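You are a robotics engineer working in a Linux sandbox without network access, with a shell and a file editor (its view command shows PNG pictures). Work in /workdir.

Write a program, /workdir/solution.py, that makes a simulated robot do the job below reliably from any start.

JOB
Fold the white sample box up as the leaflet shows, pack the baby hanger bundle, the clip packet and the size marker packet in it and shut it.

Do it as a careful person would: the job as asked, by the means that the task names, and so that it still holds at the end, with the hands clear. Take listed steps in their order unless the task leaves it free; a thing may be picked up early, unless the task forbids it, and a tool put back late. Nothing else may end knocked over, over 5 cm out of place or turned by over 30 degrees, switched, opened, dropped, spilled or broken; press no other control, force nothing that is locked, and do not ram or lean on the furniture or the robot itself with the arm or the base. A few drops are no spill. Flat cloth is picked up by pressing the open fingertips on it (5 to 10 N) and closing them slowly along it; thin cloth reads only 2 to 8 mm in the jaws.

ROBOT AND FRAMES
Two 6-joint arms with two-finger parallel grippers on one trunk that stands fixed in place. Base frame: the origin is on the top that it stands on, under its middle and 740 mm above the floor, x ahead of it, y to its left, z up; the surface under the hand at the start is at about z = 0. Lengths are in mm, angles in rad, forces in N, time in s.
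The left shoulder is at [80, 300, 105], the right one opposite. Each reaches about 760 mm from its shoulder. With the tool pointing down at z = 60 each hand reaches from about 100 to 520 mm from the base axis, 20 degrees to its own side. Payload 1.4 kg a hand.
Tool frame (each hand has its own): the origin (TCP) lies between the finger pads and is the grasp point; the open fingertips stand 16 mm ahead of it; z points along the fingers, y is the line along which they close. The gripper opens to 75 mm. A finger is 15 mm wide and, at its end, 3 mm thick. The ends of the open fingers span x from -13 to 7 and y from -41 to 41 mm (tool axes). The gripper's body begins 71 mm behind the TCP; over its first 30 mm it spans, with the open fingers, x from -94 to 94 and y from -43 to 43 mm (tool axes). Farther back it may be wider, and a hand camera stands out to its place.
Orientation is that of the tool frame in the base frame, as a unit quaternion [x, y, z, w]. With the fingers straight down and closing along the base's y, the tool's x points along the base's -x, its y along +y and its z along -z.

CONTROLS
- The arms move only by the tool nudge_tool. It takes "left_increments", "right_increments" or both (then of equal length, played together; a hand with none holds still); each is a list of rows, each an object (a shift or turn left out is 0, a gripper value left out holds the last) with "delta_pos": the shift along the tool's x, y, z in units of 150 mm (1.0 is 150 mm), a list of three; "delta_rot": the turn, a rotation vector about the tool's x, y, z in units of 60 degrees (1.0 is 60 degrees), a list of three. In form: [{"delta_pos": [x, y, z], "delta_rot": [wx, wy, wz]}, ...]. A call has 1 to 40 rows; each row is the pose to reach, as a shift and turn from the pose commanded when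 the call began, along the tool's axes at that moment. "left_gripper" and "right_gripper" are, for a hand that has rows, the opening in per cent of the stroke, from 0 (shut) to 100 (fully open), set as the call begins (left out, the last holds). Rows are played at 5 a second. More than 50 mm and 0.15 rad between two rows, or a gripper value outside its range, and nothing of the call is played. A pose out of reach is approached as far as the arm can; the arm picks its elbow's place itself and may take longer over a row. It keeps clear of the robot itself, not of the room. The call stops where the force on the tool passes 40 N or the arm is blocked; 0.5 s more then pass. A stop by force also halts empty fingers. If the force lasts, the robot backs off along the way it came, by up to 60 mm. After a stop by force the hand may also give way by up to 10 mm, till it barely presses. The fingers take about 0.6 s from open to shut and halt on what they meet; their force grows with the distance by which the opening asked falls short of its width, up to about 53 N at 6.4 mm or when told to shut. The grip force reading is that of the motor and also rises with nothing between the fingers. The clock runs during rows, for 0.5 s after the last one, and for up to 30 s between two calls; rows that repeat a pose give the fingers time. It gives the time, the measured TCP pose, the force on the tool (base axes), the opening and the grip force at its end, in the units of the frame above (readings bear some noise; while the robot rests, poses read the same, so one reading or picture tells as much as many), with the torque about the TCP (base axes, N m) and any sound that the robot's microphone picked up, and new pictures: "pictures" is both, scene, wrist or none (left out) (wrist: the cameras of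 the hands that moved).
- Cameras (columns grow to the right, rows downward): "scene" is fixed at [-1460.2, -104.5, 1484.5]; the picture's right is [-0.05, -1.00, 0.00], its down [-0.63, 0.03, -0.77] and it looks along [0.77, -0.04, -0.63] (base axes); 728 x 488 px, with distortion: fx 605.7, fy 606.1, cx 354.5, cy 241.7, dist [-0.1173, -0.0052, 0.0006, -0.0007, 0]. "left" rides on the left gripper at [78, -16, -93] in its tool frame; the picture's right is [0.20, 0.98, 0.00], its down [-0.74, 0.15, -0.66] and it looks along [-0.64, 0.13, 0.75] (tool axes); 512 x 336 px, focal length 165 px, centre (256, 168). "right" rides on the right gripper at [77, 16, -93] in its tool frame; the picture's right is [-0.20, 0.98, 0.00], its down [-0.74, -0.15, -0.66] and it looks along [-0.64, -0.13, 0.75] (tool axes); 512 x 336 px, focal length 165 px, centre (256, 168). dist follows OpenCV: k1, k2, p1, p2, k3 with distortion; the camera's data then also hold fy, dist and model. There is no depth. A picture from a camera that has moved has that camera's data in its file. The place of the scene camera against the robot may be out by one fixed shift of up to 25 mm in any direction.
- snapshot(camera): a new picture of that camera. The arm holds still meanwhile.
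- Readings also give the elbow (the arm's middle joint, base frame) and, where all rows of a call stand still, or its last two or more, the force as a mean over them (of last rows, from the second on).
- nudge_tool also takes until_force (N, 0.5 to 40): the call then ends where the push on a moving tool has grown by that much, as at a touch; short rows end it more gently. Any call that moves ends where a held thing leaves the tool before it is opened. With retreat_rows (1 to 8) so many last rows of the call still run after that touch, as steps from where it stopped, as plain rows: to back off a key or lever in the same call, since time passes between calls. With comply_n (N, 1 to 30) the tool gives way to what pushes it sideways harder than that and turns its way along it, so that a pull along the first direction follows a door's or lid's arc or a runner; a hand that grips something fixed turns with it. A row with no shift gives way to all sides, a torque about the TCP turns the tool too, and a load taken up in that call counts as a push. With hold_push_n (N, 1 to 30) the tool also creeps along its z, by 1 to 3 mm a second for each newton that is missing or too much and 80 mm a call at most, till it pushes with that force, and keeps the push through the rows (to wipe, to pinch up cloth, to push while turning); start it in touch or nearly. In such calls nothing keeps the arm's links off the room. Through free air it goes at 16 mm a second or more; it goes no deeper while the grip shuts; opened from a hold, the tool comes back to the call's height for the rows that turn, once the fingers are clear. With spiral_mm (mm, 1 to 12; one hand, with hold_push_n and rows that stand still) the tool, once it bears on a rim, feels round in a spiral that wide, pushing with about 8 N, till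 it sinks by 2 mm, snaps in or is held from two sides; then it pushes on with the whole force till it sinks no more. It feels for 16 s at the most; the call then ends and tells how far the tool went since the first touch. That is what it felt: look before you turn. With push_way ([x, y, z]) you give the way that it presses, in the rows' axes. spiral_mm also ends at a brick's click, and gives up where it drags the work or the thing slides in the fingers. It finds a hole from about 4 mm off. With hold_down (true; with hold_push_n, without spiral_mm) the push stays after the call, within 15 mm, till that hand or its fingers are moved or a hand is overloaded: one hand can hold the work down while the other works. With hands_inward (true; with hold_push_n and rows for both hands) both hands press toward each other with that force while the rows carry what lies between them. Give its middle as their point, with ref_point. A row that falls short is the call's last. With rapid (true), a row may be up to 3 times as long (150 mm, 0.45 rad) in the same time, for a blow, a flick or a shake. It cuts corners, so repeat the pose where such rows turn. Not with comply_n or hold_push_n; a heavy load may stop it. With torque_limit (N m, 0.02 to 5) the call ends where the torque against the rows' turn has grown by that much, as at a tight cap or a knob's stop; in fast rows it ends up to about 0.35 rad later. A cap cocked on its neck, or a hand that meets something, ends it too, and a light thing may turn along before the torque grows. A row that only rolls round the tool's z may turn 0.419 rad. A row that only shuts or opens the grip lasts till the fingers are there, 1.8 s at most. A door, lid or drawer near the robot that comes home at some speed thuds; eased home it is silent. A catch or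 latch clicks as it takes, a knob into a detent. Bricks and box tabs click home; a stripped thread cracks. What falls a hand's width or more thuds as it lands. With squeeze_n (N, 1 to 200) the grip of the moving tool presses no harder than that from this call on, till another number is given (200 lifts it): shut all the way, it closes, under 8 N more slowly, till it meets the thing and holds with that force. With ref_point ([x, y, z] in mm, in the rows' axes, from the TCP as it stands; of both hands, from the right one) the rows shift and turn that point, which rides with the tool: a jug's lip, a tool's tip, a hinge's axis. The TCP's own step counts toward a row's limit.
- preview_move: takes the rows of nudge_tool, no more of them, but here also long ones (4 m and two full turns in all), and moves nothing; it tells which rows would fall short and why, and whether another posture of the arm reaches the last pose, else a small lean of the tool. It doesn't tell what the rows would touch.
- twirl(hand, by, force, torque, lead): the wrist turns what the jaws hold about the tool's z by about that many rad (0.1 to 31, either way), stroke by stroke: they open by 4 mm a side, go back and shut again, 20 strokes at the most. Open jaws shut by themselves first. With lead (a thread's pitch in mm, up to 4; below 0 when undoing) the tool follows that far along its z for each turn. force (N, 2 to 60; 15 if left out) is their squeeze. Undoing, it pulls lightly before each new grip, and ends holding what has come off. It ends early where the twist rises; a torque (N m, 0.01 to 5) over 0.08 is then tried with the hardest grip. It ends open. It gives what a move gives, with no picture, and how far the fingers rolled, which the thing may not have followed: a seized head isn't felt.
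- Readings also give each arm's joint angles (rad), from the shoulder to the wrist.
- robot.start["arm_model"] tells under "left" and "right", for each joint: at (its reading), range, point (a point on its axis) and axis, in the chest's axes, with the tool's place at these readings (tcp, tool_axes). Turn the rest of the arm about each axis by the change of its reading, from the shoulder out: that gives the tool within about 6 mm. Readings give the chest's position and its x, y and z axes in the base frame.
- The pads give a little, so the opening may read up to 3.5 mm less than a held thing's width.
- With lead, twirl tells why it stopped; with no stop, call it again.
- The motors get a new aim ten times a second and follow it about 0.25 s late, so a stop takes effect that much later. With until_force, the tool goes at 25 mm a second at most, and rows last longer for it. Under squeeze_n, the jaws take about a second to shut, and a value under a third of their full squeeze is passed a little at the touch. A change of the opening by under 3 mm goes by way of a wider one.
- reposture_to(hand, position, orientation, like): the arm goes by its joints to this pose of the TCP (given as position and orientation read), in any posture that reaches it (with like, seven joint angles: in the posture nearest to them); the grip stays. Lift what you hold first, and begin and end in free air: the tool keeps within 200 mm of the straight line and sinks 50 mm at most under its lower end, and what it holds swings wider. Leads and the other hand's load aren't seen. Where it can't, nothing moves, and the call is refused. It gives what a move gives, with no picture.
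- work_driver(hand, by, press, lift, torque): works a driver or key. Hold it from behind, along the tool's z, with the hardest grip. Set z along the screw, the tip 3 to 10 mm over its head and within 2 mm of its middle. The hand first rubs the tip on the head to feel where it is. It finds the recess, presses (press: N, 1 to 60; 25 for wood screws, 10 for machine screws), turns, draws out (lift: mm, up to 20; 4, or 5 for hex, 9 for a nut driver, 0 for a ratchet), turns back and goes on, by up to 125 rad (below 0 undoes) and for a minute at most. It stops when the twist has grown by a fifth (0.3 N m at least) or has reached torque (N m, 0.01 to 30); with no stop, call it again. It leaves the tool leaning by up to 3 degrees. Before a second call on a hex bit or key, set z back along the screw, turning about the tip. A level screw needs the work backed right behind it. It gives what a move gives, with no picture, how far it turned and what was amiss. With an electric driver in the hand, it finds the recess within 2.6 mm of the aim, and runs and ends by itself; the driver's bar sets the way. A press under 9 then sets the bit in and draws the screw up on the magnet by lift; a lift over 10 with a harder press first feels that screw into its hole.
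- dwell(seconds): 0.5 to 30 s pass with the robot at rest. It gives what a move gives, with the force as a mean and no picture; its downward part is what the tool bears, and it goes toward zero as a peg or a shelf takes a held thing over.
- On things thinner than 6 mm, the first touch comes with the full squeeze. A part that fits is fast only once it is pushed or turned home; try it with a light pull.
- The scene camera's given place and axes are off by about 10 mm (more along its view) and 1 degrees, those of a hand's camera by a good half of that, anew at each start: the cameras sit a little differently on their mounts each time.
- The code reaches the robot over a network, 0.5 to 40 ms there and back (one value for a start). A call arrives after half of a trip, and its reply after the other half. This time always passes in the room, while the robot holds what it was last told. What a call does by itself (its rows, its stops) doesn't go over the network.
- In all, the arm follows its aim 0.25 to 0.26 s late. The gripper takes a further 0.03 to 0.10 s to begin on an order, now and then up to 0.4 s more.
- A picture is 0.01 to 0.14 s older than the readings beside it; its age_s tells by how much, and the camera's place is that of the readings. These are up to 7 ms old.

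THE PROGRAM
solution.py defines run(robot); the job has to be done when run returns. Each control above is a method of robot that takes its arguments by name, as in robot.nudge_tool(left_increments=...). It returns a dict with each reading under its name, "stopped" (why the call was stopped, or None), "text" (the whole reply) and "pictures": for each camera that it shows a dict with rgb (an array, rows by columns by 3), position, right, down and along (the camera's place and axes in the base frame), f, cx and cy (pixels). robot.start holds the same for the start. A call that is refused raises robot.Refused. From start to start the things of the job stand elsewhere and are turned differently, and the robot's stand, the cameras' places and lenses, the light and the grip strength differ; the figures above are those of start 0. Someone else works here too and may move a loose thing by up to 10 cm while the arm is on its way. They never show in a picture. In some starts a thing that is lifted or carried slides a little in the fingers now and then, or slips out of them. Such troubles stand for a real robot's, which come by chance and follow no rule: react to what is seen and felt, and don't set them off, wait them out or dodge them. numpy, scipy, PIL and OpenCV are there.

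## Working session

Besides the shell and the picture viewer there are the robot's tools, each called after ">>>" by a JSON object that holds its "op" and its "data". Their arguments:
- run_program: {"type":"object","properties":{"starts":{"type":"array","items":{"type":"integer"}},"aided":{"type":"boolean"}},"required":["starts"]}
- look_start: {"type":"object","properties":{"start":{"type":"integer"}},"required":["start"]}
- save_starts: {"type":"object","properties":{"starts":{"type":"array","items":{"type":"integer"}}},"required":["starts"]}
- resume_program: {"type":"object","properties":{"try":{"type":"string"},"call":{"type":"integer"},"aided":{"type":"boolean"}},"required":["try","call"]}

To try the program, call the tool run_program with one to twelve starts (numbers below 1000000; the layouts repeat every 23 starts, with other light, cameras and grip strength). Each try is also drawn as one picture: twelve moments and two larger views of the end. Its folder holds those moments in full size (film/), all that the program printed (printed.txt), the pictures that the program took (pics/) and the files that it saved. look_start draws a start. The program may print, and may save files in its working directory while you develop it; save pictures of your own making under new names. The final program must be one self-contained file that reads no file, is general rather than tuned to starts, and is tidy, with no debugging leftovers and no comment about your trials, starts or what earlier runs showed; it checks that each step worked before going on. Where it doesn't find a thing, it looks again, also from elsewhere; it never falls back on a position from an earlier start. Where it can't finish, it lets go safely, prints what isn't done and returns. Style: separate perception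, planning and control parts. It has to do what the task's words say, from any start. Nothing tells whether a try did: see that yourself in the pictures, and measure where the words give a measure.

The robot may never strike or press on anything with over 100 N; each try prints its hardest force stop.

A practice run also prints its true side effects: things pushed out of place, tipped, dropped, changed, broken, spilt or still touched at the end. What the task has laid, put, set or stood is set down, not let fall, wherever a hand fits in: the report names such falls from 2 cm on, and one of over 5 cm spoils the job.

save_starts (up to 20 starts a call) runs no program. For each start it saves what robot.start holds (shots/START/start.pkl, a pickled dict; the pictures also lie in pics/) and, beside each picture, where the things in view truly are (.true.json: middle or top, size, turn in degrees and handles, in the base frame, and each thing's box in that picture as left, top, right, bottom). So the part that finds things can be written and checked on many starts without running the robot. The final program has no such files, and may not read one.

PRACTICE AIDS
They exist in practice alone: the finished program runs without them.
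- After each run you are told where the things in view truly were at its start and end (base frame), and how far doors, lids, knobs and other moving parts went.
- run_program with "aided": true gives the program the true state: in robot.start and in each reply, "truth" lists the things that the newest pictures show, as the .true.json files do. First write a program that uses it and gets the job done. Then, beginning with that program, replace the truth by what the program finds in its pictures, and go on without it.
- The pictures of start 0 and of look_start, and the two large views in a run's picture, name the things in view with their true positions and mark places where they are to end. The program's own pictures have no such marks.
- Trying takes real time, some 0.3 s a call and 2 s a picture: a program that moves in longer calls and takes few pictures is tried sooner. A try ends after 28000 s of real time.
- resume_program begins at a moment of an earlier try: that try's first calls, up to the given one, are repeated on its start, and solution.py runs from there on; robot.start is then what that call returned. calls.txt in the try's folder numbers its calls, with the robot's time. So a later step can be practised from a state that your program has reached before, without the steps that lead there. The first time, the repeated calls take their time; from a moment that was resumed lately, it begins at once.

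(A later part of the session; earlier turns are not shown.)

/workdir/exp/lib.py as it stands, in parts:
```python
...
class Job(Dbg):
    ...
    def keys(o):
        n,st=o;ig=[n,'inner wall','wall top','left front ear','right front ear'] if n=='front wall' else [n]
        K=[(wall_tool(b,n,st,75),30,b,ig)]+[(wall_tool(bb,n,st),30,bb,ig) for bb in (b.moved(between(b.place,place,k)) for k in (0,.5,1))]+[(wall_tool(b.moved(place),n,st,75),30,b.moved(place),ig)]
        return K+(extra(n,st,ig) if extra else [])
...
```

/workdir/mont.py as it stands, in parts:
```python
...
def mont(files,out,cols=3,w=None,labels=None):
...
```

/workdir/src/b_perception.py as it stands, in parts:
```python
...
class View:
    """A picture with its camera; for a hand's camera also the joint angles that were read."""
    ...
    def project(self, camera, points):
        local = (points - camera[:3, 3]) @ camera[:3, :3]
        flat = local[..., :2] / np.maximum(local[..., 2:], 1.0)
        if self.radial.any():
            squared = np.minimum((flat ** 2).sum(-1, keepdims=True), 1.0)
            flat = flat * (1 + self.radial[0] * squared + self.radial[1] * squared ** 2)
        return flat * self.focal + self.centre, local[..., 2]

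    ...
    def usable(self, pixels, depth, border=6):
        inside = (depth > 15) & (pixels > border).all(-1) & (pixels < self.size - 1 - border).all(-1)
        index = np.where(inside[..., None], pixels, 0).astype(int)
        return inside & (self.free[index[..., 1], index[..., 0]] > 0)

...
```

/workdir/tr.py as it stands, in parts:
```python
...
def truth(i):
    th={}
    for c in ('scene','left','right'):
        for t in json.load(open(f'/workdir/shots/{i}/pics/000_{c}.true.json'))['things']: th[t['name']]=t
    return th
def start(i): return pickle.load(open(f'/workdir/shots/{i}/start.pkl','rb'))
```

```bash
cd /workdir; for r in 031 032 033 035 036 046; do echo "=== $r"; cat runs/${r}_start12/printed.txt | cut -c1-170 | head -70; done
```

```text
=== 031
3 s tip[-106 -51 84] e[0 0 0]0d F[0 0 1] M[8 0 2] g30 [317 -396 2]48 ls=89 lfe=-24 lbe=-24 rs=83
  choose right (s0 l-15 f0) cost 0.0 margin 20 clear 19 own 25
7 over tip[87 3 20] e[0 -4 2]2d F[-1 2 12] M[-4 121 -1] g5 [322 -402 2]48 rs=143 rbe=-9 rfe=-9
8 held tip[85 4 15] e[-2 -5 -2]1d F[-1 1 6] M[3 39 15] g2 [323 -402 2]47 rs=149 rbe=-34 rfe=-33
10 carried tip[111 -1 32] e[5 -5 1]1d F[3 -3 3] M[23 3 5] g2 [302 -399 3]46 t1 rs=87 rbe=-16 rfe=-15
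12 out tip[112 13 81] e[2 -5 -3]1d F[-1 -1 -3] M[1 -10 6] g20 [302 -399 2]46 
  choose right (s-30 l0 f0) cost 0.7 margin 11 clear 8 own 14
16 pinch tip[27 -184 -1] e[-2 -3 -3]1d F[1 -4 21] M[46 11 4] g58 [305 -401 2]46 
17 roll tip[29 -174 14] e[-1 4 -5]2d F[0 -4 12] M[46 6 19] g58  iw=22 wt=13
18 roll tip[27 -159 15] e[-1 5 -13]2d F[0 2 10] M[2 -6 -1] g31 [307 -402 2]46 wt=-0 iw=9
19 creep tip[27 -154 3] e[-3 11 -25]5d F[0 -1 8] M[-4 -4 7] g0 [306 -402 2]46 
21 unroll tip[29 -191 5] e[0 -8 1]2d F[0 6 0] M[-8 4 -5] g75 [308 -402 2]46 
23 pinch tip[30 -181 1] e[2 -7 -3]2d F[-1 -2 21] M[49 -4 9] g59  
24 roll tip[29 -177 6] e[1 2 -5]1d F[0 -3 17] M[47 -6 15] g59  iw=20 wt=3
25 roll tip[29 -174 13] e[1 3 -5]1d F[0 -4 12] M[37 -3 16] g58  iw=28 wt=8
26 roll tip[29 -174 19] e[0 1 -4]1d F[0 -4 9] M[28 -9 3] g51 [305 -400 2]46 iw=38 wt=10
27 roll tip[29 -167 23] e[0 1 -2]1d F[-2 5 15] M[38 5 0] g51  iw=54 wt=8
28 roll tip[27 -164 25] e[0 1 -2]1d F[-2 4 15] M[33 6 0] g51 [307 -400 2]46 iw=60
29 creep tip[27 -165 25] e[0 0 -1]1d F[-2 3 13] M[28 -3 2] g51  iw=61 wt=7
31 unroll tip[27 -191 5] e[1 -8 1]2d F[0 4 -1] M[-6 7 -6] g75 [309 -401 2]46 iw=31 wt=-1
33 pinch tip[29 -178 1] e[1 -4 -3]1d F[0 -2 18] M[41 -4 4] g52 [309 -402 2]46 wt=0
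34 roll tip[28 -176 5] e[1 0 -5]1d F[0 -4 16] M[34 -2 5] g46 [309 -401 2]46 iw=46
35 roll tip[27 -173 11] e[0 -1 -3]0d F[1 -4 11] M[24 1 8] g45  iw=58 wt=4
36 roll tip[27 -169 17] e[0 -1 -2]1d F[0 -2 10] M[20 -12 1] g42 [308 -401 2]46 iw=72 wt=6
37 roll tip[27 -164 20] e[0 0 -1]1d F[-2 4 15] M[29 -7 7] g42  iw=84
38 creep tip[27 -163 20] e[0 0 -1]1d F[-2 3 15] M[22 -5 7] g41 [309 -401 2]46 iw=86 wt=4
40 unroll tip[27 -191 5] e[1 -9 1]2d F[0 3 1] M[-4 4 -7] g75 [310 -401 2]46 iw=45 wt=-0
42 pinch tip[29 -173 0] e[2 -1 -3]1d F[1 -1 19] M[26 2 -6] g42 [310 -402 2]46 iw=48
43 roll tip[28 -162 2] e[2 7 -7]2d F[1 -1 17] M[23 -3 4] g24  iw=77 wt=5
44 roll tip[28 -151 0] e[1 7 -9]2d F[1 -3 12] M[3 -6 8] g3 [311 -403 2]46 iw=110 wt=7
45 deep tip[28 -151 0] e[1 -2 -4]1d F[0 -6 9] M[7 -17 25] g2  iw=112
46 back tip[26 -157 4] e[1 -9 1]2d F[0 5 3] M[-4 1 -6] g2 [313 -403 2]46 iw=85 wt=2
48 out tip[25 -148 55] e[-1 -2 -4]0d F[1 -6 1] M[-5 -6 6] g70 [311 -402 2]46 iw=63
  choose left ((50, 240), 15, 0) cost 0.0 margin 18 clear 24 own 145
51 pin tip[50 249 7] e[0 8 4]1d F[-2 -4 22] M[13 -13 12] g0  
  choose right (90, 0, 19.7, 85) cost 7.6 margin -2 clear 13 own 131
     (90, 0, 19.7, 85) m[-2 11 16 9 3] c[13 13 16 19 15] own[131 162 193 170 158]
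53 at tip[101 -119 32] e[-2 -3 4]1d F[2 -4 1] M[8 0 -6] g70  
54 grip tip[101 -122 31] e[-2 -6 2]1d F[3 -3 1] M[2 2 0] g2  rfe=19
55 over tip[80 -90 30] e[-2 -1 0]1d F[1 -4 3] M[-1 -2 12] g2 [312 -402 2]46 rfe=87 rs=88
58 out tip[92 -114 73] e[-3 -4 -6]1d F[-3 5 -4] M[-3 -6 3] g20 [311 -402 2]46 rfe=44 bw=-1
  choose right (75, 1, 79.4, 148) cost 0.1 margin 13 clear 15 own 140
60 at tip[66 -102 42] e[0 -6 12]2d F[0 -2 11] M[-27 -18 -8] g70 [312 -402 2]46 rfe=37 rs=93
61 grip tip[65 -108 31] e[-2 -12 1]2d F[-1 -1 2] M[-6 2 -1] g0  rfe=47 rs=89
62 over tip[87 -49 25] e[-2 -2 -4]1d F[2 -5 -1] M[6 -1 7] g0  
65 out tip[70 -98 75] e[1 -5 -4]1d F[0 0 -3] M[-11 3 7] g20  
  choose right (75, 1, 81.7, 148) cost 0.1 margin 15 clear 15 own 140
67 at tip[66 -99 33] e[-1 -4 4]1d F[0 1 2] M[6 6 -3] g70  rfe=44 rs=91
68 grip tip[65 -97 29] e[-1 -2 0]0d F[-1 0 3] M[23 -6 0] g2  rfe=81 rs=85 bw=-0
69 over tip[88 -48 27] e[-2 0 -1]2d F[2 0 1] M[-48 -2 19] g2 [312 -402 4]46 t2 rfe=150 l=5 fw=2 bw=-7
72 out tip[67 -99 74] e[0 -5 -5]1d F[0 1 -2] M[-2 2 -7] g20 [312 -402 2]46 rfe=84 l=0 bw=-0
  choose right (90, 1, -23.6, 115) cost 0.5 margin 6 clear 30 own 114
74 at tip[-125 -117 31] e[-1 -1 3]0d F[0 1 2] M[6 -6 3] g35  
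75 grip tip[-124 -119 30] e[0 -3 2]1d F[1 0 3] M[17 -6 1] g2  
77 over tip[-82 -71 30] e[3 3 1]1d F[4 -1 4] M[-13 4 -12] g2  lfe=118
  SHORT row 1 (row 1: the arm can't take that pose from this posture; short by 0.0 mm and 0.052 rad)
FAIL short
=== 032
5 s tip[-85 -109 74] e[0 0 0]0d F[1 0 0] M[-3 0 3] g20 [312 -401 2]46 lfe=60 iw=68 ls=88 wt=10 rbe=-15 rfe=84 rs=86 lbe=-24
  choose right (90, 0, 12, 148) cost 0.0 margin 15 clear 26 own 127
7 at tip[-72 -109 29] e[0 2 0]1d F[0 -1 2] M[5 5 5] g52  
8 grip tip[-68 -102 29] e[0 -3 0]1d F[-2 -7 2] M[-1 2 5] g2 [314 -404 2]46 lfe=71
9 over tip[-87 -50 29] e[2 -5 1]2d F[1 -7 3] M[39 8 -21] g2 [313 -403 2]47 t1 lfe=147
12 out tip[-67 -97 71] e[-2 -6 0]1d F[0 0 -2] M[-3 5 -3] g20 [312 -404 2]46 lfe=83
12 ears tip[-67 -97 71] e[-2 -6 0]1d F[0 0 -2] M[-3 5 -3] g20  
  choose right (s-10 l0 f0) cost 0.0 margin 12 clear 18 own 24
14 at tip[8 -156 29] e[-1 2 1]0d F[0 7 -2] M[-6 5 -2] g74 [312 -403 2]46 
15 grip tip[8 -158 31] e[-1 0 3]0d F[0 8 0] M[-5 8 -7] g2  iw=74 wt=12
16 up tip[10 -147 42] e[-5 1 -8]2d F[-1 -6 0] M[4 -25 12] g2 [306 -402 6]45 t2 iw=86 wt=14 fw=4 bw=2
17 up tip[10 -138 67] e[-5 -2 -3]1d F[-1 -7 2] M[-4 -19 18] g2 [300 -397 17]45 t8 iw=90 wt=15 fw=7 l=3 bw=4
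18 up tip[11 -137 61] e[-3 15 -18]5d F[0 -5 1] M[12 -11 13] g2 [272 -371 15]46 t6 iw=94 fw=9
19 up tip[9 -132 63] e[-3 15 -18]5d F[-1 -5 2] M[7 -9 18] g2 [258 -358 16]47 t7 iw=100 wt=17 fw=11
20 held tip[10 -132 63] e[-2 15 -18]5d F[0 -6 0] M[13 -11 22] g2  
21 rest tip[9 -151 70] e[1 -4 0]1d F[0 5 -2] M[-4 1 -4] g2 [305 -395 19]46 t8 iw=75 wt=12 fw=4
23 out tip[9 -144 106] e[1 -2 -2]0d F[-1 0 -3] M[-8 5 2] g20 [304 -393 2]46 l=-0 iw=68 wt=11 fw=-0 bw=0
23 fw tip[9 -144 106] e[1 -2 -2]0d F[-1 0 -3] M[-8 5 2] g20  
  choose right (s0 l10 f1) cost 0.3 margin 8 clear 23 own 166
24 at tip[0 -214 38] e[0 3 0]1d F[1 1 0] M[-11 4 3] g64  
25 push tip[0 -171 86] e[-1 -13 -2]3d F[0 -9 1] M[-11 -5 7] g63 [300 -390 22]46 t10 iw=92 wt=15 l=5 fw=6 bw=5
   F [0.3 1.9 1.7]
26 push tip[-1 -124 87] e[-1 7 -2]2d F[1 -7 2] M[-8 6 7] g64 [301 -390 2]46 l=0 iw=68 fw=-1 wt=10 bw=-0 ls=85
   F [0.2 0.9 2.4]
27 push tip[-2 -101 84] e[-2 7 1]2d F[1 -7 2] M[2 1 8] g64  
   F [ 0.4 -0.   1.6]
28 push tip[0 -88 72] e[0 0 0]1d F[2 -5 1] M[8 1 8] g64  
   F [ 0.2 -0.   1.6]
29 push tip[0 -87 62] e[0 -1 1]0d F[1 -5 1] M[5 -2 8] g64  
   F [0.2 0.1 1. ]
30 push tip[0 -87 55] e[0 1 2]1d F[0 -1 2] M[1 0 8] g64  
   F [ 0.2 -0.1 -0.1]
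31 pinch tip[0 -74 45] e[0 1 -3]1d F[1 -6 0] M[7 6 5] g44  
   F [0.  0.  1.5]
32 pinch tip[-1 -79 42] e[-1 0 2]1d F[0 1 1] M[3 -3 -2] g37  
   F [0.  0.  0.4]
33 pinch tip[0 -82 32] e[-1 1 0]1d F[0 1 3] M[6 0 -6] g28  
   F [0.  0.  0.1]
34 pinch tip[-1 -85 25] e[-1 2 0]0d F[0 2 0] M[8 -1 -9] g20  
   F [0.  0.  0.4]
35 pinch tip[1 -94 25] e[1 -1 2]1d F[0 6 -2] M[4 0 -6] g0  
   F [ 0.   0.  -0.4]
36 open tip[1 -94 25] e[1 -2 2]1d F[0 4 0] M[7 1 -8] g30  
37 out tip[0 -94 81] e[0 -2 -3]1d F[1 1 -3] M[-6 1 0] g30  
38 end tip[0 -94 81] e[0 -2 -3]1d F[1 1 -3] M[-6 1 0] g30  
=== 033
4 s tip[1 -90 85] e[0 0 0]0d F[1 -3 2] M[5 2 2] g30 [301 -390 2]46 iw=68 lfe=83 rfe=84 wt=10 rbe=-15 ls=85 rs=87 lbe=-24
4 left tip[47 232 13] e[0 0 0]0d F[0 1 0] M[1 -3 -2] g0  
  choose right (s20 l0 f1) cost 0.4 margin 9 clear 11 own 20
6 in tip[-26 -121 3] e[-6 12 -9]3d F[0 -6 -1] M[6 1 7] g75  iw=72
7 at tip[-24 -120 0] e[-5 8 -2]2d F[1 -6 4] M[16 1 5] g75 [296 -386 2]46 iw=73
8 press tip[-24 -120 -1] e[-4 8 -4]1d F[0 -3 21] M[91 -7 -1] g75  fw=1
9 pinch tip[-24 -120 -1] e[-4 9 -4]1d F[-1 0 21] M[78 -8 -1] g74  wt=13 iw=76
10 roll tip[-24 -115 7] e[-5 15 -8]3d F[-1 -1 23] M[87 -16 6] g72  fw=21 wt=15
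11 roll tip[-25 -117 15] e[-4 11 -8]2d F[-1 0 17] M[51 -15 -1] g62 [294 -383 2]46 fw=32
12 roll tip[-26 -111 21] e[-5 9 -6]2d F[0 4 18] M[63 -36 -16] g62  fw=47 wt=17
13 creep tip[-26 -111 22] e[-5 9 -5]1d F[0 2 17] M[51 -27 -9] g61  
14 back tip[-25 -125 14] e[-4 -3 -1]2d F[0 1 7] M[10 0 -7] g55 [299 -387 2]46 fw=24 wt=14
16 out tip[-20 -159 94] e[0 -4 -1]2d F[-1 7 -2] M[-8 -1 -4] g75  iw=68 wt=11 fw=20
16 left tip[46 228 13] e[0 0 0]0d F[0 1 0] M[-1 -1 0] g0  
  choose right (s0 l10 f1) cost 0.3 margin 7 clear 23 own 160
  resync [-0.2 -0.9  1.6 -2.5  0.1 -0.1]
17 at tip[0 -199 67] e[1 -1 0]2d F[1 -1 1] M[-8 4 6] g63  
18 push tip[3 -174 62] e[-2 1 -11]3d F[2 -9 2] M[5 4 6] g63 [290 -381 2]45 iw=74 wt=12 fw=26
   F [ 0.4 -0.4  4.2]
19 push tip[1 -166 78] e[0 -3 0]1d F[1 -7 1] M[6 6 7] g63 [287 -377 2]46 fw=28
   F [0.5 0.  3.9]
20 push tip[1 -153 79] e[0 -1 1]1d F[1 -7 2] M[3 7 7] g64 [281 -371 2]46 iw=81 fw=31
   F [0.5 0.1 3.1]
21 push tip[1 -139 76] e[0 -2 1]2d F[1 -7 2] M[2 2 6] g64 [279 -369 2]46 iw=90 wt=14 fw=33
   F [0.6 0.3 1.9]
22 push tip[1 -123 65] e[-1 2 -2]2d F[1 -5 1] M[-1 1 4] g64 [276 -367 2]46 iw=69 wt=10 fw=24
   F [ 0.7 -0.1  2.6]
23 push tip[-1 -112 57] e[0 2 0]2d F[0 -6 2] M[4 4 7] g64 [276 -366 2]47 iw=70
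   F [ 0.6 -0.4  1.8]
24 push tip[-1 -114 54] e[0 1 0]1d F[1 -3 1] M[4 3 0] g64  
   F [ 0.5 -0.5  1.2]
25 push tip[-1 -115 50] e[0 1 2]1d F[0 -1 3] M[4 4 -2] g64  iw=69 fw=22
   F [ 0.5 -0.7 -0.3]
26 pinch tip[0 -119 48] e[0 -7 0]1d F[1 -7 2] M[-1 -2 3] g44 [268 -360 2]47 iw=80 wt=13
   F [ 0.   0.  -0.4]
27 pinch tip[0 -124 41] e[-1 -7 2]1d F[-1 0 3] M[0 -1 -3] g37 [266 -359 2]47 iw=85 fw=16
   F [ 0.   0.  -1.2]
28 pinch tip[-3 -133 33] e[-1 -8 2]1d F[2 -1 4] M[-1 3 -4] g29 [264 -357 2]48 iw=87 wt=14 fw=10
   F [ 0.   0.  -2.1]
29 pinch tip[-2 -139 26] e[-1 -8 1]1d F[1 -1 4] M[0 6 0] g20 [263 -356 2]48 iw=89 fw=6
   F [ 0.   0.  -2.3]
30 pinch tip[-3 -154 23] e[0 -9 0]2d F[-1 4 1] M[-9 -4 2] g2 [257 -349 2]48 iw=79 wt=11 fw=2
   F [ 0.   0.  -2.1]
31 open tip[-10 -141 21] e[-1 -1 -2]2d F[0 3 0] M[-10 4 3] g30 [262 -350 2]49 iw=69 fw=12
32 out tip[-14 -137 81] e[-1 -1 -3]2d F[1 1 -2] M[-7 1 0] g30 [264 -352 2]51 fw=14
33 end tip[-14 -137 81] e[-1 -1 -3]2d F[1 1 -2] M[-7 1 0] g30 [264 -353 2]51 
=== 035
4 s tip[-22 -153 97] e[0 0 0]0d F[0 2 0] M[-1 3 -4] g75 [299 -387 2]46 fw=20 wt=11 iw=68 lfe=83 rfe=84 rbe=-15 ls=85 rs=87 lbe=-24
  choose left ((50, 240), 15, 0) cost 0.0 margin 25 clear 24 own 161
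8 pin tip[52 246 8] e[2 6 5]1d F[1 0 23] M[14 -4 -7] g0  
  choose right (s0 l0 f1) cost 0.0 margin 20 clear 21 own 31
10 at tip[-1 -146 44] e[-1 2 -5]1d F[0 0 2] M[8 -3 0] g60  
11 grip tip[-1 -151 42] e[-1 -2 -6]1d F[1 0 2] M[4 8 -11] g2  
12 up tip[1 -142 59] e[1 -4 -2]1d F[2 -5 2] M[3 25 -5] g2 [299 -387 6]46 t2 iw=66 fw=28 bw=2
   F [-0.   1.4  1.8]
13 up tip[1 -131 76] e[1 -7 4]1d F[1 -5 1] M[5 1 11] g2 [299 -387 11]46 t5 fw=35 l=2 bw=3
   F [0.1 2.8 1.9]
14 up tip[1 -117 87] e[1 -10 8]2d F[2 -6 2] M[5 20 4] g2 [299 -387 14]46 t6 iw=63 fw=46
   F [0.4 5.1 1.9]
15 up tip[1 -94 87] e[1 -5 5]1d F[1 -7 2] M[-3 2 16] g2 [299 -387 9]46 t4 iw=50 fw=70 l=1 lfe=87 rfe=87 rs=86
   F [0.5 5.7 1.7]
16 up tip[0 -72 82] e[0 -1 1]1d F[3 -6 2] M[-2 29 -18] g2 [299 -387 6]46 t3 iw=40 wt=8 fw=90 lfe=90 rfe=90
   F [0.5 5.4 1.3]
17 held tip[0 -72 82] e[0 -1 1]0d F[3 -6 1] M[-3 16 2] g2  
18 rest tip[0 -128 68] e[0 -3 -5]0d F[-2 3 -2] M[-11 -3 -8] g2 [299 -387 3]46 t1 iw=56 fw=47 lfe=85 rfe=86 bw=1
20 out tip[2 -115 104] e[2 -5 -4]1d F[-1 1 -2] M[-4 -6 9] g24 [299 -387 2]46 
  choose right (s0 l10 f1) cost 0.5 margin 5 clear 23 own 160
21 at tip[1 -173 86] e[1 -1 -8]1d F[-2 8 -5] M[-3 2 -3] g64  
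22 push tip[1 -146 81] e[1 -4 -9]1d F[1 -7 1] M[7 6 7] g64  iw=65 wt=10 fw=54
   F [-0.2  0.3  3.9]
23 push tip[0 -132 89] e[0 -3 0]1d F[1 -7 2] M[3 6 5] g64  iw=68 fw=56
   F [-0.2  0.8  3.8]
24 push tip[0 -115 86] e[0 0 0]1d F[0 -8 2] M[5 -2 10] g64  iw=72 wt=11 fw=64 lfe=86
   F [-0.1  0.8  3.5]
25 push tip[0 -103 82] e[0 0 0]1d F[0 -7 2] M[7 1 3] g64  iw=77 fw=69
   F [-0.   0.8  3. ]
26 push tip[0 -91 75] e[-1 0 0]1d F[1 -6 2] M[3 -1 6] g64  iw=82 wt=13 fw=73 lfe=87 rfe=87
   F [0.1 0.7 2.8]
27 push tip[-1 -81 67] e[-1 1 -1]1d F[0 -7 1] M[0 0 5] g64  iw=76 wt=11 fw=58 lfe=85 rfe=86
   F [0.2 0.6 2.7]
28 push tip[0 -90 61] e[0 -6 5]1d F[-1 -2 4] M[-2 -2 1] g64  iw=79 fw=49
   F [0.5 1.4 0.3]
29 push tip[-1 -92 56] e[-1 -7 6]1d F[-1 -1 5] M[-4 -1 -5] g65  iw=86 wt=13 fw=44
   F [ 0.9  2.2 -2.4]
30 pinch tip[-1 -96 51] e[-1 -24 4]5d F[-2 -7 6] M[-8 2 3] g45  iw=101 wt=16 fw=46
   F [ 0.   0.  -3.5]
31 pinch tip[-1 -106 45] e[-1 -30 6]6d F[0 -2 7] M[-8 1 -6] g37  iw=103 fw=37 lfe=81
   F [ 0.   0.  -5.3]
32 pinch tip[-1 -115 34] e[-1 -35 2]7d F[-1 -4 6] M[-13 8 -3] g30  iw=114 fw=21 wt=17 ls=88
   F [ 0.   0.  -5.4]
33 pinch tip[-1 -117 24] e[0 -33 -1]7d F[-1 -2 4] M[-18 7 -2] g20  iw=123 fw=4 wt=19
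   F [ 0.   0.  -4.3]
34 pinch tip[0 -143 40] e[0 -52 17]12d F[-2 -1 8] M[-24 15 -24] g2  iw=95 wt=9 fw=-0
   F [ 0.   0.  -9.7]
35 open tip[0 -123 28] e[0 -34 4]6d F[0 -2 2] M[-17 6 1] g30  iw=106 wt=15
36 out tip[-2 -99 78] e[-2 -11 -5]2d F[0 -1 -1] M[-14 2 5] g30  iw=84 wt=13 fw=31
36 left tip[53 246 7] e[3 6 4]1d F[1 0 23] M[8 -6 -1] g0  
37 end tip[-2 -99 78] e[-2 -11 -5]2d F[0 -1 -1] M[-14 2 5] g30  
=== 036
4 s tip[0 -110 105] e[0 0 0]0d F[0 0 0] M[6 3 3] g24 [299 -387 2]46 iw=55 wt=8 fw=48 lfe=84 rfe=86 rbe=-15 ls=86 rs=86 lbe=-24
  choose left ((50, 240), 15, 0) cost 0.0 margin 25 clear 24 own 161
8 pin tip[54 248 5] e[4 8 2]2d F[-1 1 26] M[11 -17 3] g0  
  choose right ((s0 l10 f1), -5) cost 0.1 margin 10 clear 23 own 160
9 at tip[0 -173 70] e[0 0 -2]0d F[0 7 -2] M[-3 4 -5] g50  
10 push tip[0 -151 67] e[0 -5 -5]1d F[1 -8 2] M[4 2 7] g50  wt=10 iw=61 fw=55
   F [-0.   0.8  2.3]
11 push tip[0 -133 74] e[0 -1 0]1d F[1 -8 2] M[-6 3 4] g50  iw=67 fw=62 lfe=86
   F [-0.1  0.9  2.5]
12 push tip[0 -120 74] e[0 -1 0]0d F[0 -7 2] M[-7 3 5] g50  iw=69 fw=71 lfe=87 rfe=87
   F [-0.   1.1  2.3]
13 push tip[-1 -106 73] e[-1 0 1]1d F[1 -7 2] M[-1 2 5] g50  wt=12 iw=74 fw=77
   F [0.1 1.1 1.9]
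14 push tip[-1 -93 67] e[-1 1 0]0d F[2 -7 2] M[5 5 7] g50  wt=13 iw=81 fw=82 lfe=88 rfe=88
   F [0.4 1.  2.1]
15 push tip[0 -89 66] e[0 1 0]1d F[1 -7 2] M[5 3 10] g50  iw=84
   F [0.3 0.8 2. ]
16 push tip[0 -86 60] e[0 1 2]1d F[0 -7 3] M[6 8 6] g50  wt=14 iw=90 fw=83
   F [0.3 0.7 0.9]
17 push tip[0 -84 51] e[0 3 1]1d F[0 -5 5] M[9 6 7] g50  wt=16 iw=99 fw=85
   F [0.3 0.3 0.2]
18 pinch tip[-1 -81 50] e[-1 -3 1]1d F[0 -6 5] M[12 -2 5] g31  iw=106 fw=86
   F [ 0.5  0.7 -0.5]
19 pinch tip[-1 -81 46] e[-1 -1 4]1d F[0 -4 5] M[11 0 6] g26  iw=116 fw=89
   F [ 0.7  0.7 -2.6]
20 pinch tip[-1 -83 42] e[-1 0 6]1d F[0 -4 7] M[7 -2 5] g21  wt=20 iw=125 fw=90 lfe=90 rfe=90
   F [ 0.9  0.4 -6. ]
21 pinch tip[-1 -84 41] e[-1 1 10]1d F[0 -3 13] M[16 3 3] g17  wt=25 iw=126
   F [  1.1  -0.3 -11.5]
22 pinch tip[-1 -86 40] e[-1 2 11]1d F[-1 -1 19] M[33 -1 5] g12  wt=39 iw=125 rs=87
   F [  1.2  -1.3 -15.9]
23 open tip[-3 -79 23] e[-2 9 -6]2d F[0 1 0] M[0 -6 2] g30  iw=120 wt=30 ls=87
24 out tip[-1 -88 84] e[-1 0 -4]1d F[0 -1 -2] M[-5 -6 -5] g29  iw=74 wt=17 fw=52 lfe=85 rfe=86
24 left tip[54 248 5] e[4 8 2]2d F[-1 0 27] M[14 -14 3] g0  
25 end tip[-1 -88 84] e[-1 0 -4]1d F[0 -1 -2] M[-5 -6 -5] g29  
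=== 046
292 s tip[-34 -83 26] e[2 6 -1]1d F[1 3 -2] M[-2 -12 -11] g39.9/0 [293 -391 2]45 iw=99 fw=88 wt=52 rfe=89 ls=88 rbe=-15 rs=88 lfe=90 lbe=-24
293 shut tip[-35 -87 28] e[0 1 2]0d F[-2 4 1] M[-6 2 3] g9.0/10 [293 -391 3]45 t1 iw=120 fw=90 wt=59
      [90.5, 58.9, 120.3]
294 on tip[-34 -88 25] e[1 1 6]0d F[1 0 6] M[9 -11 4] g8.9/10 [293 -391 2]45 
295 F18 tip[-36 -86 22] e[-1 2 3]1d F[-1 1 24] M[-7 -250 16] g9.0/10  iw=117 wt=62
      [90.3, 62.4, 117.2]
296 F26 tip[-36 -85 19] e[-1 3 -1]1d F[0 0 29] M[-9 -315 26] g8.9/12  iw=111 wt=70
      [90.0, 69.5, 110.6]
297 F32 tip[-36 -85 18] e[-1 3 -2]1d F[0 0 33] M[-18 -363 32] g9.3/13  iw=103 wt=77
      [90.0, 77.0, 103.3]
  SOUND heard: click, click
298 creep tip[-36 -85 17] e[-1 3 -2]1d F[0 0 35] M[-6 -384 12] g9.3/12  iw=100 wt=80
      [90.0, 80.1, 100.3]
299 10.2 tip[-36 -85 16] e[-1 3 -3]1d F[0 0 34] M[-9 -385 11] g10.3/0  iw=91 wt=89
      [89.6, 89.4, 91.0]
300 off tip[-34 -87 28] e[1 1 -1]1d F[-1 2 -2] M[-8 2 4] g10.3/0  wt=88
301 open tip[-34 -88 28] e[1 0 0]0d F[0 2 -2] M[-4 -1 4] g40.4/0  
      [89.5, 88.3, 91.0]
```

```bash
cd /workdir
df -h /workdir | tail -1; cat tr.py pt.py; python3 -c "
from tr import *
t=truth(3)
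for k,v in t.items():
    if 'now' not in v: print(k,v)
print(start(3).keys()); print({k:(v if k!='rgb' else 0) for k,v in start(3)['pictures']['scene'].items()})
"; ls runs/055_start12/pics; python3 mont.py 2>&1 | head -3; cat mont.py
```

```text
/dev/vda        252G  1.9G   80G   3% /
import json,pickle,numpy as np
def truth(i):
    th={}
    for c in ('scene','left','right'):
        for t in json.load(open(f'/workdir/shots/{i}/pics/000_{c}.true.json'))['things']: th[t['name']]=t
    return th
def start(i): return pickle.load(open(f'/workdir/shots/{i}/start.pkl','rb'))
# perception test helpers
import sys,pickle,time;sys.path.insert(0,'/workdir')
exec(''.join(open(f'/workdir/src/{n}.py').read() for n in ('a_geometry','b_perception','c_planning')))
from mont import mont
np.set_printoptions(suppress=True,precision=1,linewidth=200)
def draw(e):
    im=(e.view.rgb[...,::-1]*np.where(e.view.free>0,1,.6)[...,None]).astype(np.uint8).copy()
    for p,f,o in zip(e.pixels,e.found,e.outline): cv2.circle(im,tuple(p.round().astype(int).tolist()),1,((0,255,0) if o else (255,255,0)) if f else (0,0,255),-1)
    return im
white sample box {'name': 'white sample box', 'centre': [386.0, -392.0, 2.0], 'size': [223.0, 183.0, 3.0], 'yaw': 46.0, 'tilt': 0, 'foot_top_z': [0.0, 3.0], 'box': [68, 0, 286, 191]}
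baby hanger bundle {'name': 'baby hanger bundle', 'centre': [298.0, 95.0, 8.0], 'size': [180.0, 89.0, 17.0], 'yaw': 16.0, 'tilt': 0, 'foot_top_z': [0.0, 17.0]}
white sample box inside {'name': 'white sample box inside', 'top': [384.0, -390.0, 3.0], 'size': [196.0, 146.0], 'yaw': 46.0}
clip packet {'name': 'clip packet', 'centre': [422.0, 191.0, 9.0], 'size': [85.0, 45.0, 17.0], 'yaw': -69.0, 'tilt': 0, 'foot_top_z': [0.0, 17.0]}
size marker packet {'name': 'size marker packet', 'centre': [543.0, -647.0, 9.0], 'size': [70.0, 40.0, 17.0], 'yaw': 106.0, 'tilt': 0, 'foot_top_z': [0.0, 17.0], 'box': [93, 214, 135, 241]}
leaflet {'name': 'leaflet', 'centre': [553.0, -124.0, 133.0], 'size': [420.0, 193.0, 265.0], 'yaw': -46.0, 'tilt': 0, 'foot_top_z': [0.0, 265.0], 'box': [263, 0, 512, 336]}
dict_keys(['stopped', 'text', 'clock', 'left_position', 'left_orientation', 'left_ft_force', 'left_moment', 'left_grip_width', 'left_grip_force', 'left_joint angles', 'left_elbow', 'right_position', 'right_orientation', 'right_ft_force', 'right_moment', 'right_grip_width', 'right_grip_force', 'right_joint angles', 'right_elbow', 'chest position', 'chest axes', 'pictures', 'arm_model'])
{'position': array([-359.4, -140.2,  793.6]), 'right': array([-0.2285, -0.9736,  0.    ]), 'down': array([-0.6785,  0.1592, -0.7171]), 'along': array([ 0.6982, -0.1638, -0.6969]), 'f': 556.2, 'cx': 354.5, 'cy': 241.7, 'fy': 556.6, 'dist': array([-0.1173, -0.0052,  0.0006, -0.0007,  0.    ]), 'model': 'radial', 'age_s': 0.069, 'rgb': 0}
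546_scene.json
546_scene.png
547_scene.json
547_scene.png
567_scene.json
567_scene.png
582_scene.json
582_scene.png
Traceback (most recent call last):
  File "/workdir/mont.py", line 14, in <module>
    mont(sys.argv[4:],sys.argv[1],int(sys.argv[2]),int(sys.argv[3]) or None)
import sys,cv2,numpy as np
def mont(files,out,cols=3,w=None,labels=None):
    ims=[cv2.imread(f) if isinstance(f,str) else f for f in files]
    if w: ims=[cv2.resize(i,(w,int(i.shape[0]*w/i.shape[1])),interpolation=cv2.INTER_AREA if w<i.shape[1] else cv2.INTER_CUBIC) for i in ims]
    H=max(i.shape[0] for i in ims);W=max(i.shape[1] for i in ims)
    rows=(len(ims)+cols-1)//cols
    o=np.zeros((rows*H,cols*W,3),np.uint8)
    for k,i in enumerate(ims):
        r,c=divmod(k,cols);o[r*H:r*H+i.shape[0],c*W:c*W+i.shape[1]]=i
        l=labels[k] if labels else (files[k].split('/')[-1] if isinstance(files[k],str) else str(k))
        cv2.putText(o,l,(c*W+4,r*H+14),0,0.5,(0,255,255),1)
    cv2.imwrite(out,o)
if __name__=='__main__':
    mont(sys.argv[4:],sys.argv[1],int(sys.argv[2]),int(sys.argv[3]) or None)
```

View /workdir/start0/pics/000_scene.png

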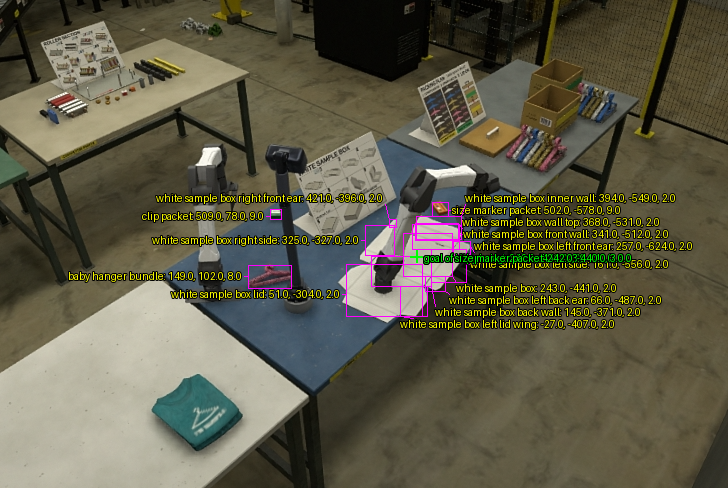

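```bash
cd /workdir; python3 - <<'E'
from tr import *
from mont import mont
import cv2
ims=[start(i)['pictures']['scene']['rgb'][...,::-1].copy() for i in (1,3,6,7,10,14)]
mont(ims,'v/m.png',3,480,[str(i) for i in (1,3,6,7,10,14)])
for i in range(23): print(i,np.round(start(i)['pictures']['scene']['position']).astype(int),end='; ')
E
```

```text
0 [-1460  -104  1484]; 1 [-529  -35  701]; 2 [ -82 -487 1399]; 3 [-359 -140  794]; 4 [-426  -13  687]; 5 [-532   67  437]; 6 [-589   25 1023]; 7 [  568 -1170   356]; 8 [  439 -1201   324]; 9 [-217 -124  854]; 10 [ -42 -413 1112]; 11 [-647  -83  997]; 12 [  707 -1093   349]; 13 [  512 -1007   673]; 14 [  610 -2098  1305]; 15 [ 124 -673 1412]; 16 [-473 -471  648]; 17 [-411 -198 1252]; 18 [  953 -1426  1054]; 19 [-655 -113 1105]; 20 [ 645 -998  818]; 21 [-706  166  885]; 22 [  340 -1105   685]; 
```

View /workdir/v/m.png

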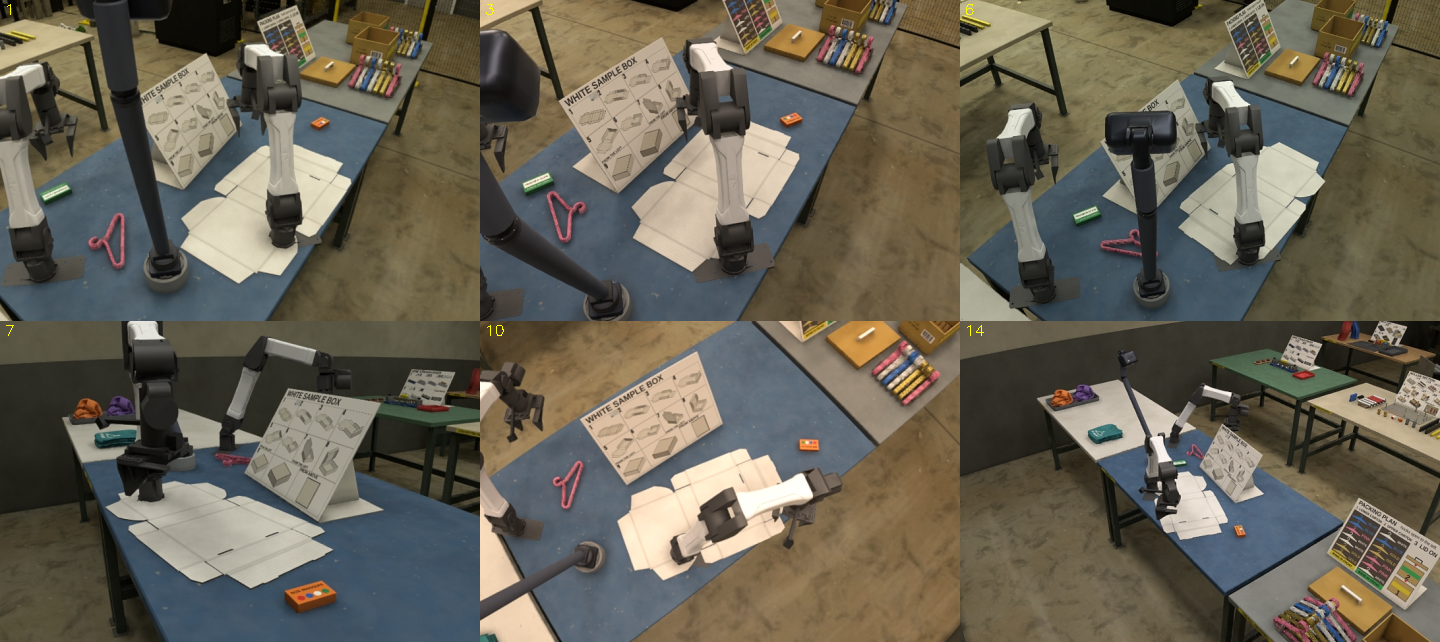

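```bash
cd /workdir; cat > v/c.py <<'E'
from pt import *
from tr import *
def col(rgb):
    l=np.log(rgb+3);return np.stack([l[...,0]-l[...,2],l[...,1]-(l[...,0]+l[...,2])/2,l.mean(-1)],-1)
R={}
for i in range(40):
    s=start(i);t=truth(i)
    for c,p in s['pictures'].items():
        v=View(p);C=col(v.rgb);g=np.stack(np.meshgrid(np.arange(0,v.size[0],4),np.arange(0,v.size[1],4)),-1).reshape(-1,2)
        x=C[g[:,1],g[:,0]];m=(x[:,0]<-.12)&(np.abs(x[:,1])<.2)&(x[:,2]>3.3)
        ref=np.median(x[m],0);R.setdefault('n',[]).append([m.sum()]*3);R.setdefault('table',[]).append(ref);C=C-ref
        R.setdefault('tspread',[]).append(np.percentile(np.abs(x[m]-ref),90,0))
        for name,k in (('white sample box','card'),('baby hanger bundle','h'),('clip packet','c'),('size marker packet','m'),('leaflet','l')):
            if name not in t: continue
            px,d=v.project(v.given,np.array([t[name]['centre']]))
            if not v.usable(px,d)[0]: continue
            r=int(v.focal[0]/d[0]*(80 if k!='card' else 70))+8;x0,y0=px[0].astype(int);P=C[max(0,y0-r):y0+r,max(0,x0-r):x0+r].reshape(-1,3)
            sel={'card':(P[:,2]>.3)&(P[:,0]>.2),'l':(P[:,2]>.2)&(P[:,0]>.2),'h':(P[:,1]<-.2)&(P[:,0]<1.3)&(P[:,0]>.4),'c':P[:,1]>.25,'m':P[:,0]>1.15}[k]
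            if sel.sum()>15: R.setdefault(k,[]).append(np.median(P[sel],0))
np.set_printoptions(precision=2)
for k,v in R.items(): print(k,len(v),*np.percentile(v,(0,5,50,95,100),0).T)
E
PYTHONPATH=. python3 v/c.py
```

```text
Traceback (most recent call last):
  File "/workdir/v/c.py", line 1, in <module>
    from pt import *
  File "/workdir/pt.py", line 3, in <module>
    exec(''.join(open(f'/workdir/src/{n}.py').read() for n in ('a_geometry','b_perception','c_planning')))
    ~~~~^^^^^^^^^^^^^^^^^^^^^^^^^^^^^^^^^^^^^^^^^^^^^^^^^^^^^^^^^^^^^^^^^^^^^^^^^^^^^^^^^^^^^^^^^^^^^^^^^^
  File "<string>", line 8, in <module>
ModuleNotFoundError: No module named 'cv2'
```

```bash
cd /workdir; echo $PYTHONPATH; python3 - < v/c.py
```

```text
n 120 [ 449.   783.6 3574.  5579.1 8393. ] [ 449.   783.6 3574.  5579.1 8393. ] [ 449.   783.6 3574.  5579.1 8393. ]
table 120 [-0.51 -0.46 -0.36 -0.24 -0.16] [-0.01  0.01  0.04  0.06  0.07] [4.19 4.26 4.47 4.68 4.82]
tspread 120 [0.04 0.05 0.07 0.11 0.17] [0.01 0.01 0.02 0.02 0.03] [0.09 0.1  0.18 0.4  0.58]
card 72 [0.42 0.44 0.49 0.53 0.54] [-0.01 -0.01 -0.    0.01  0.02] [0.61 0.7  0.78 0.89 0.93]
h 40 [0.65 0.67 0.74 0.83 0.85] [-0.42 -0.4  -0.34 -0.3  -0.29] [-0.3  -0.2   0.02  0.19  0.25]
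c 62 [0.   0.16 0.23 0.29 0.31] [0.34 0.39 0.47 0.53 0.54] [-1.16 -0.94 -0.07  0.04  0.05]
m 66 [1.31 1.45 1.58 1.77 1.87] [-0.05 -0.01  0.03  0.06  0.1 ] [-0.9  -0.73  0.1   0.37  0.41]
l 49 [0.48 0.49 0.52 0.56 0.56] [-0.01 -0.01 -0.    0.01  0.01] [0.5  0.51 0.61 0.72 0.78]
```

```bash
cd /workdir; python3 - <<'E'
from pt import *
from tr import *
ims=[]
for i,c,n in ((1,'left','clip packet'),(3,'left','clip packet'),(6,'left','clip packet'),(10,'left','clip packet'),(1,'scene','clip packet'),(7,'scene','size marker packet'),(3,'right','size marker packet'),(10,'scene','size marker packet'),(12,'scene','size marker packet'),(1,'scene','baby hanger bundle')):
    p=start(i)['pictures'][c];v=View(p);px,d=v.project(v.given,np.array([truth(i)[n]['centre']]));x,y=px[0].astype(int)
    im=cv2.copyMakeBorder(p['rgb'][...,::-1].copy(),400,400,400,400,0)[y+340:y+460,x+340:x+460]
    if im.shape[:2]==(120,120): ims.append(im)
mont(ims,'v/m.png',5,260)
E
```

```text
(no output)
```

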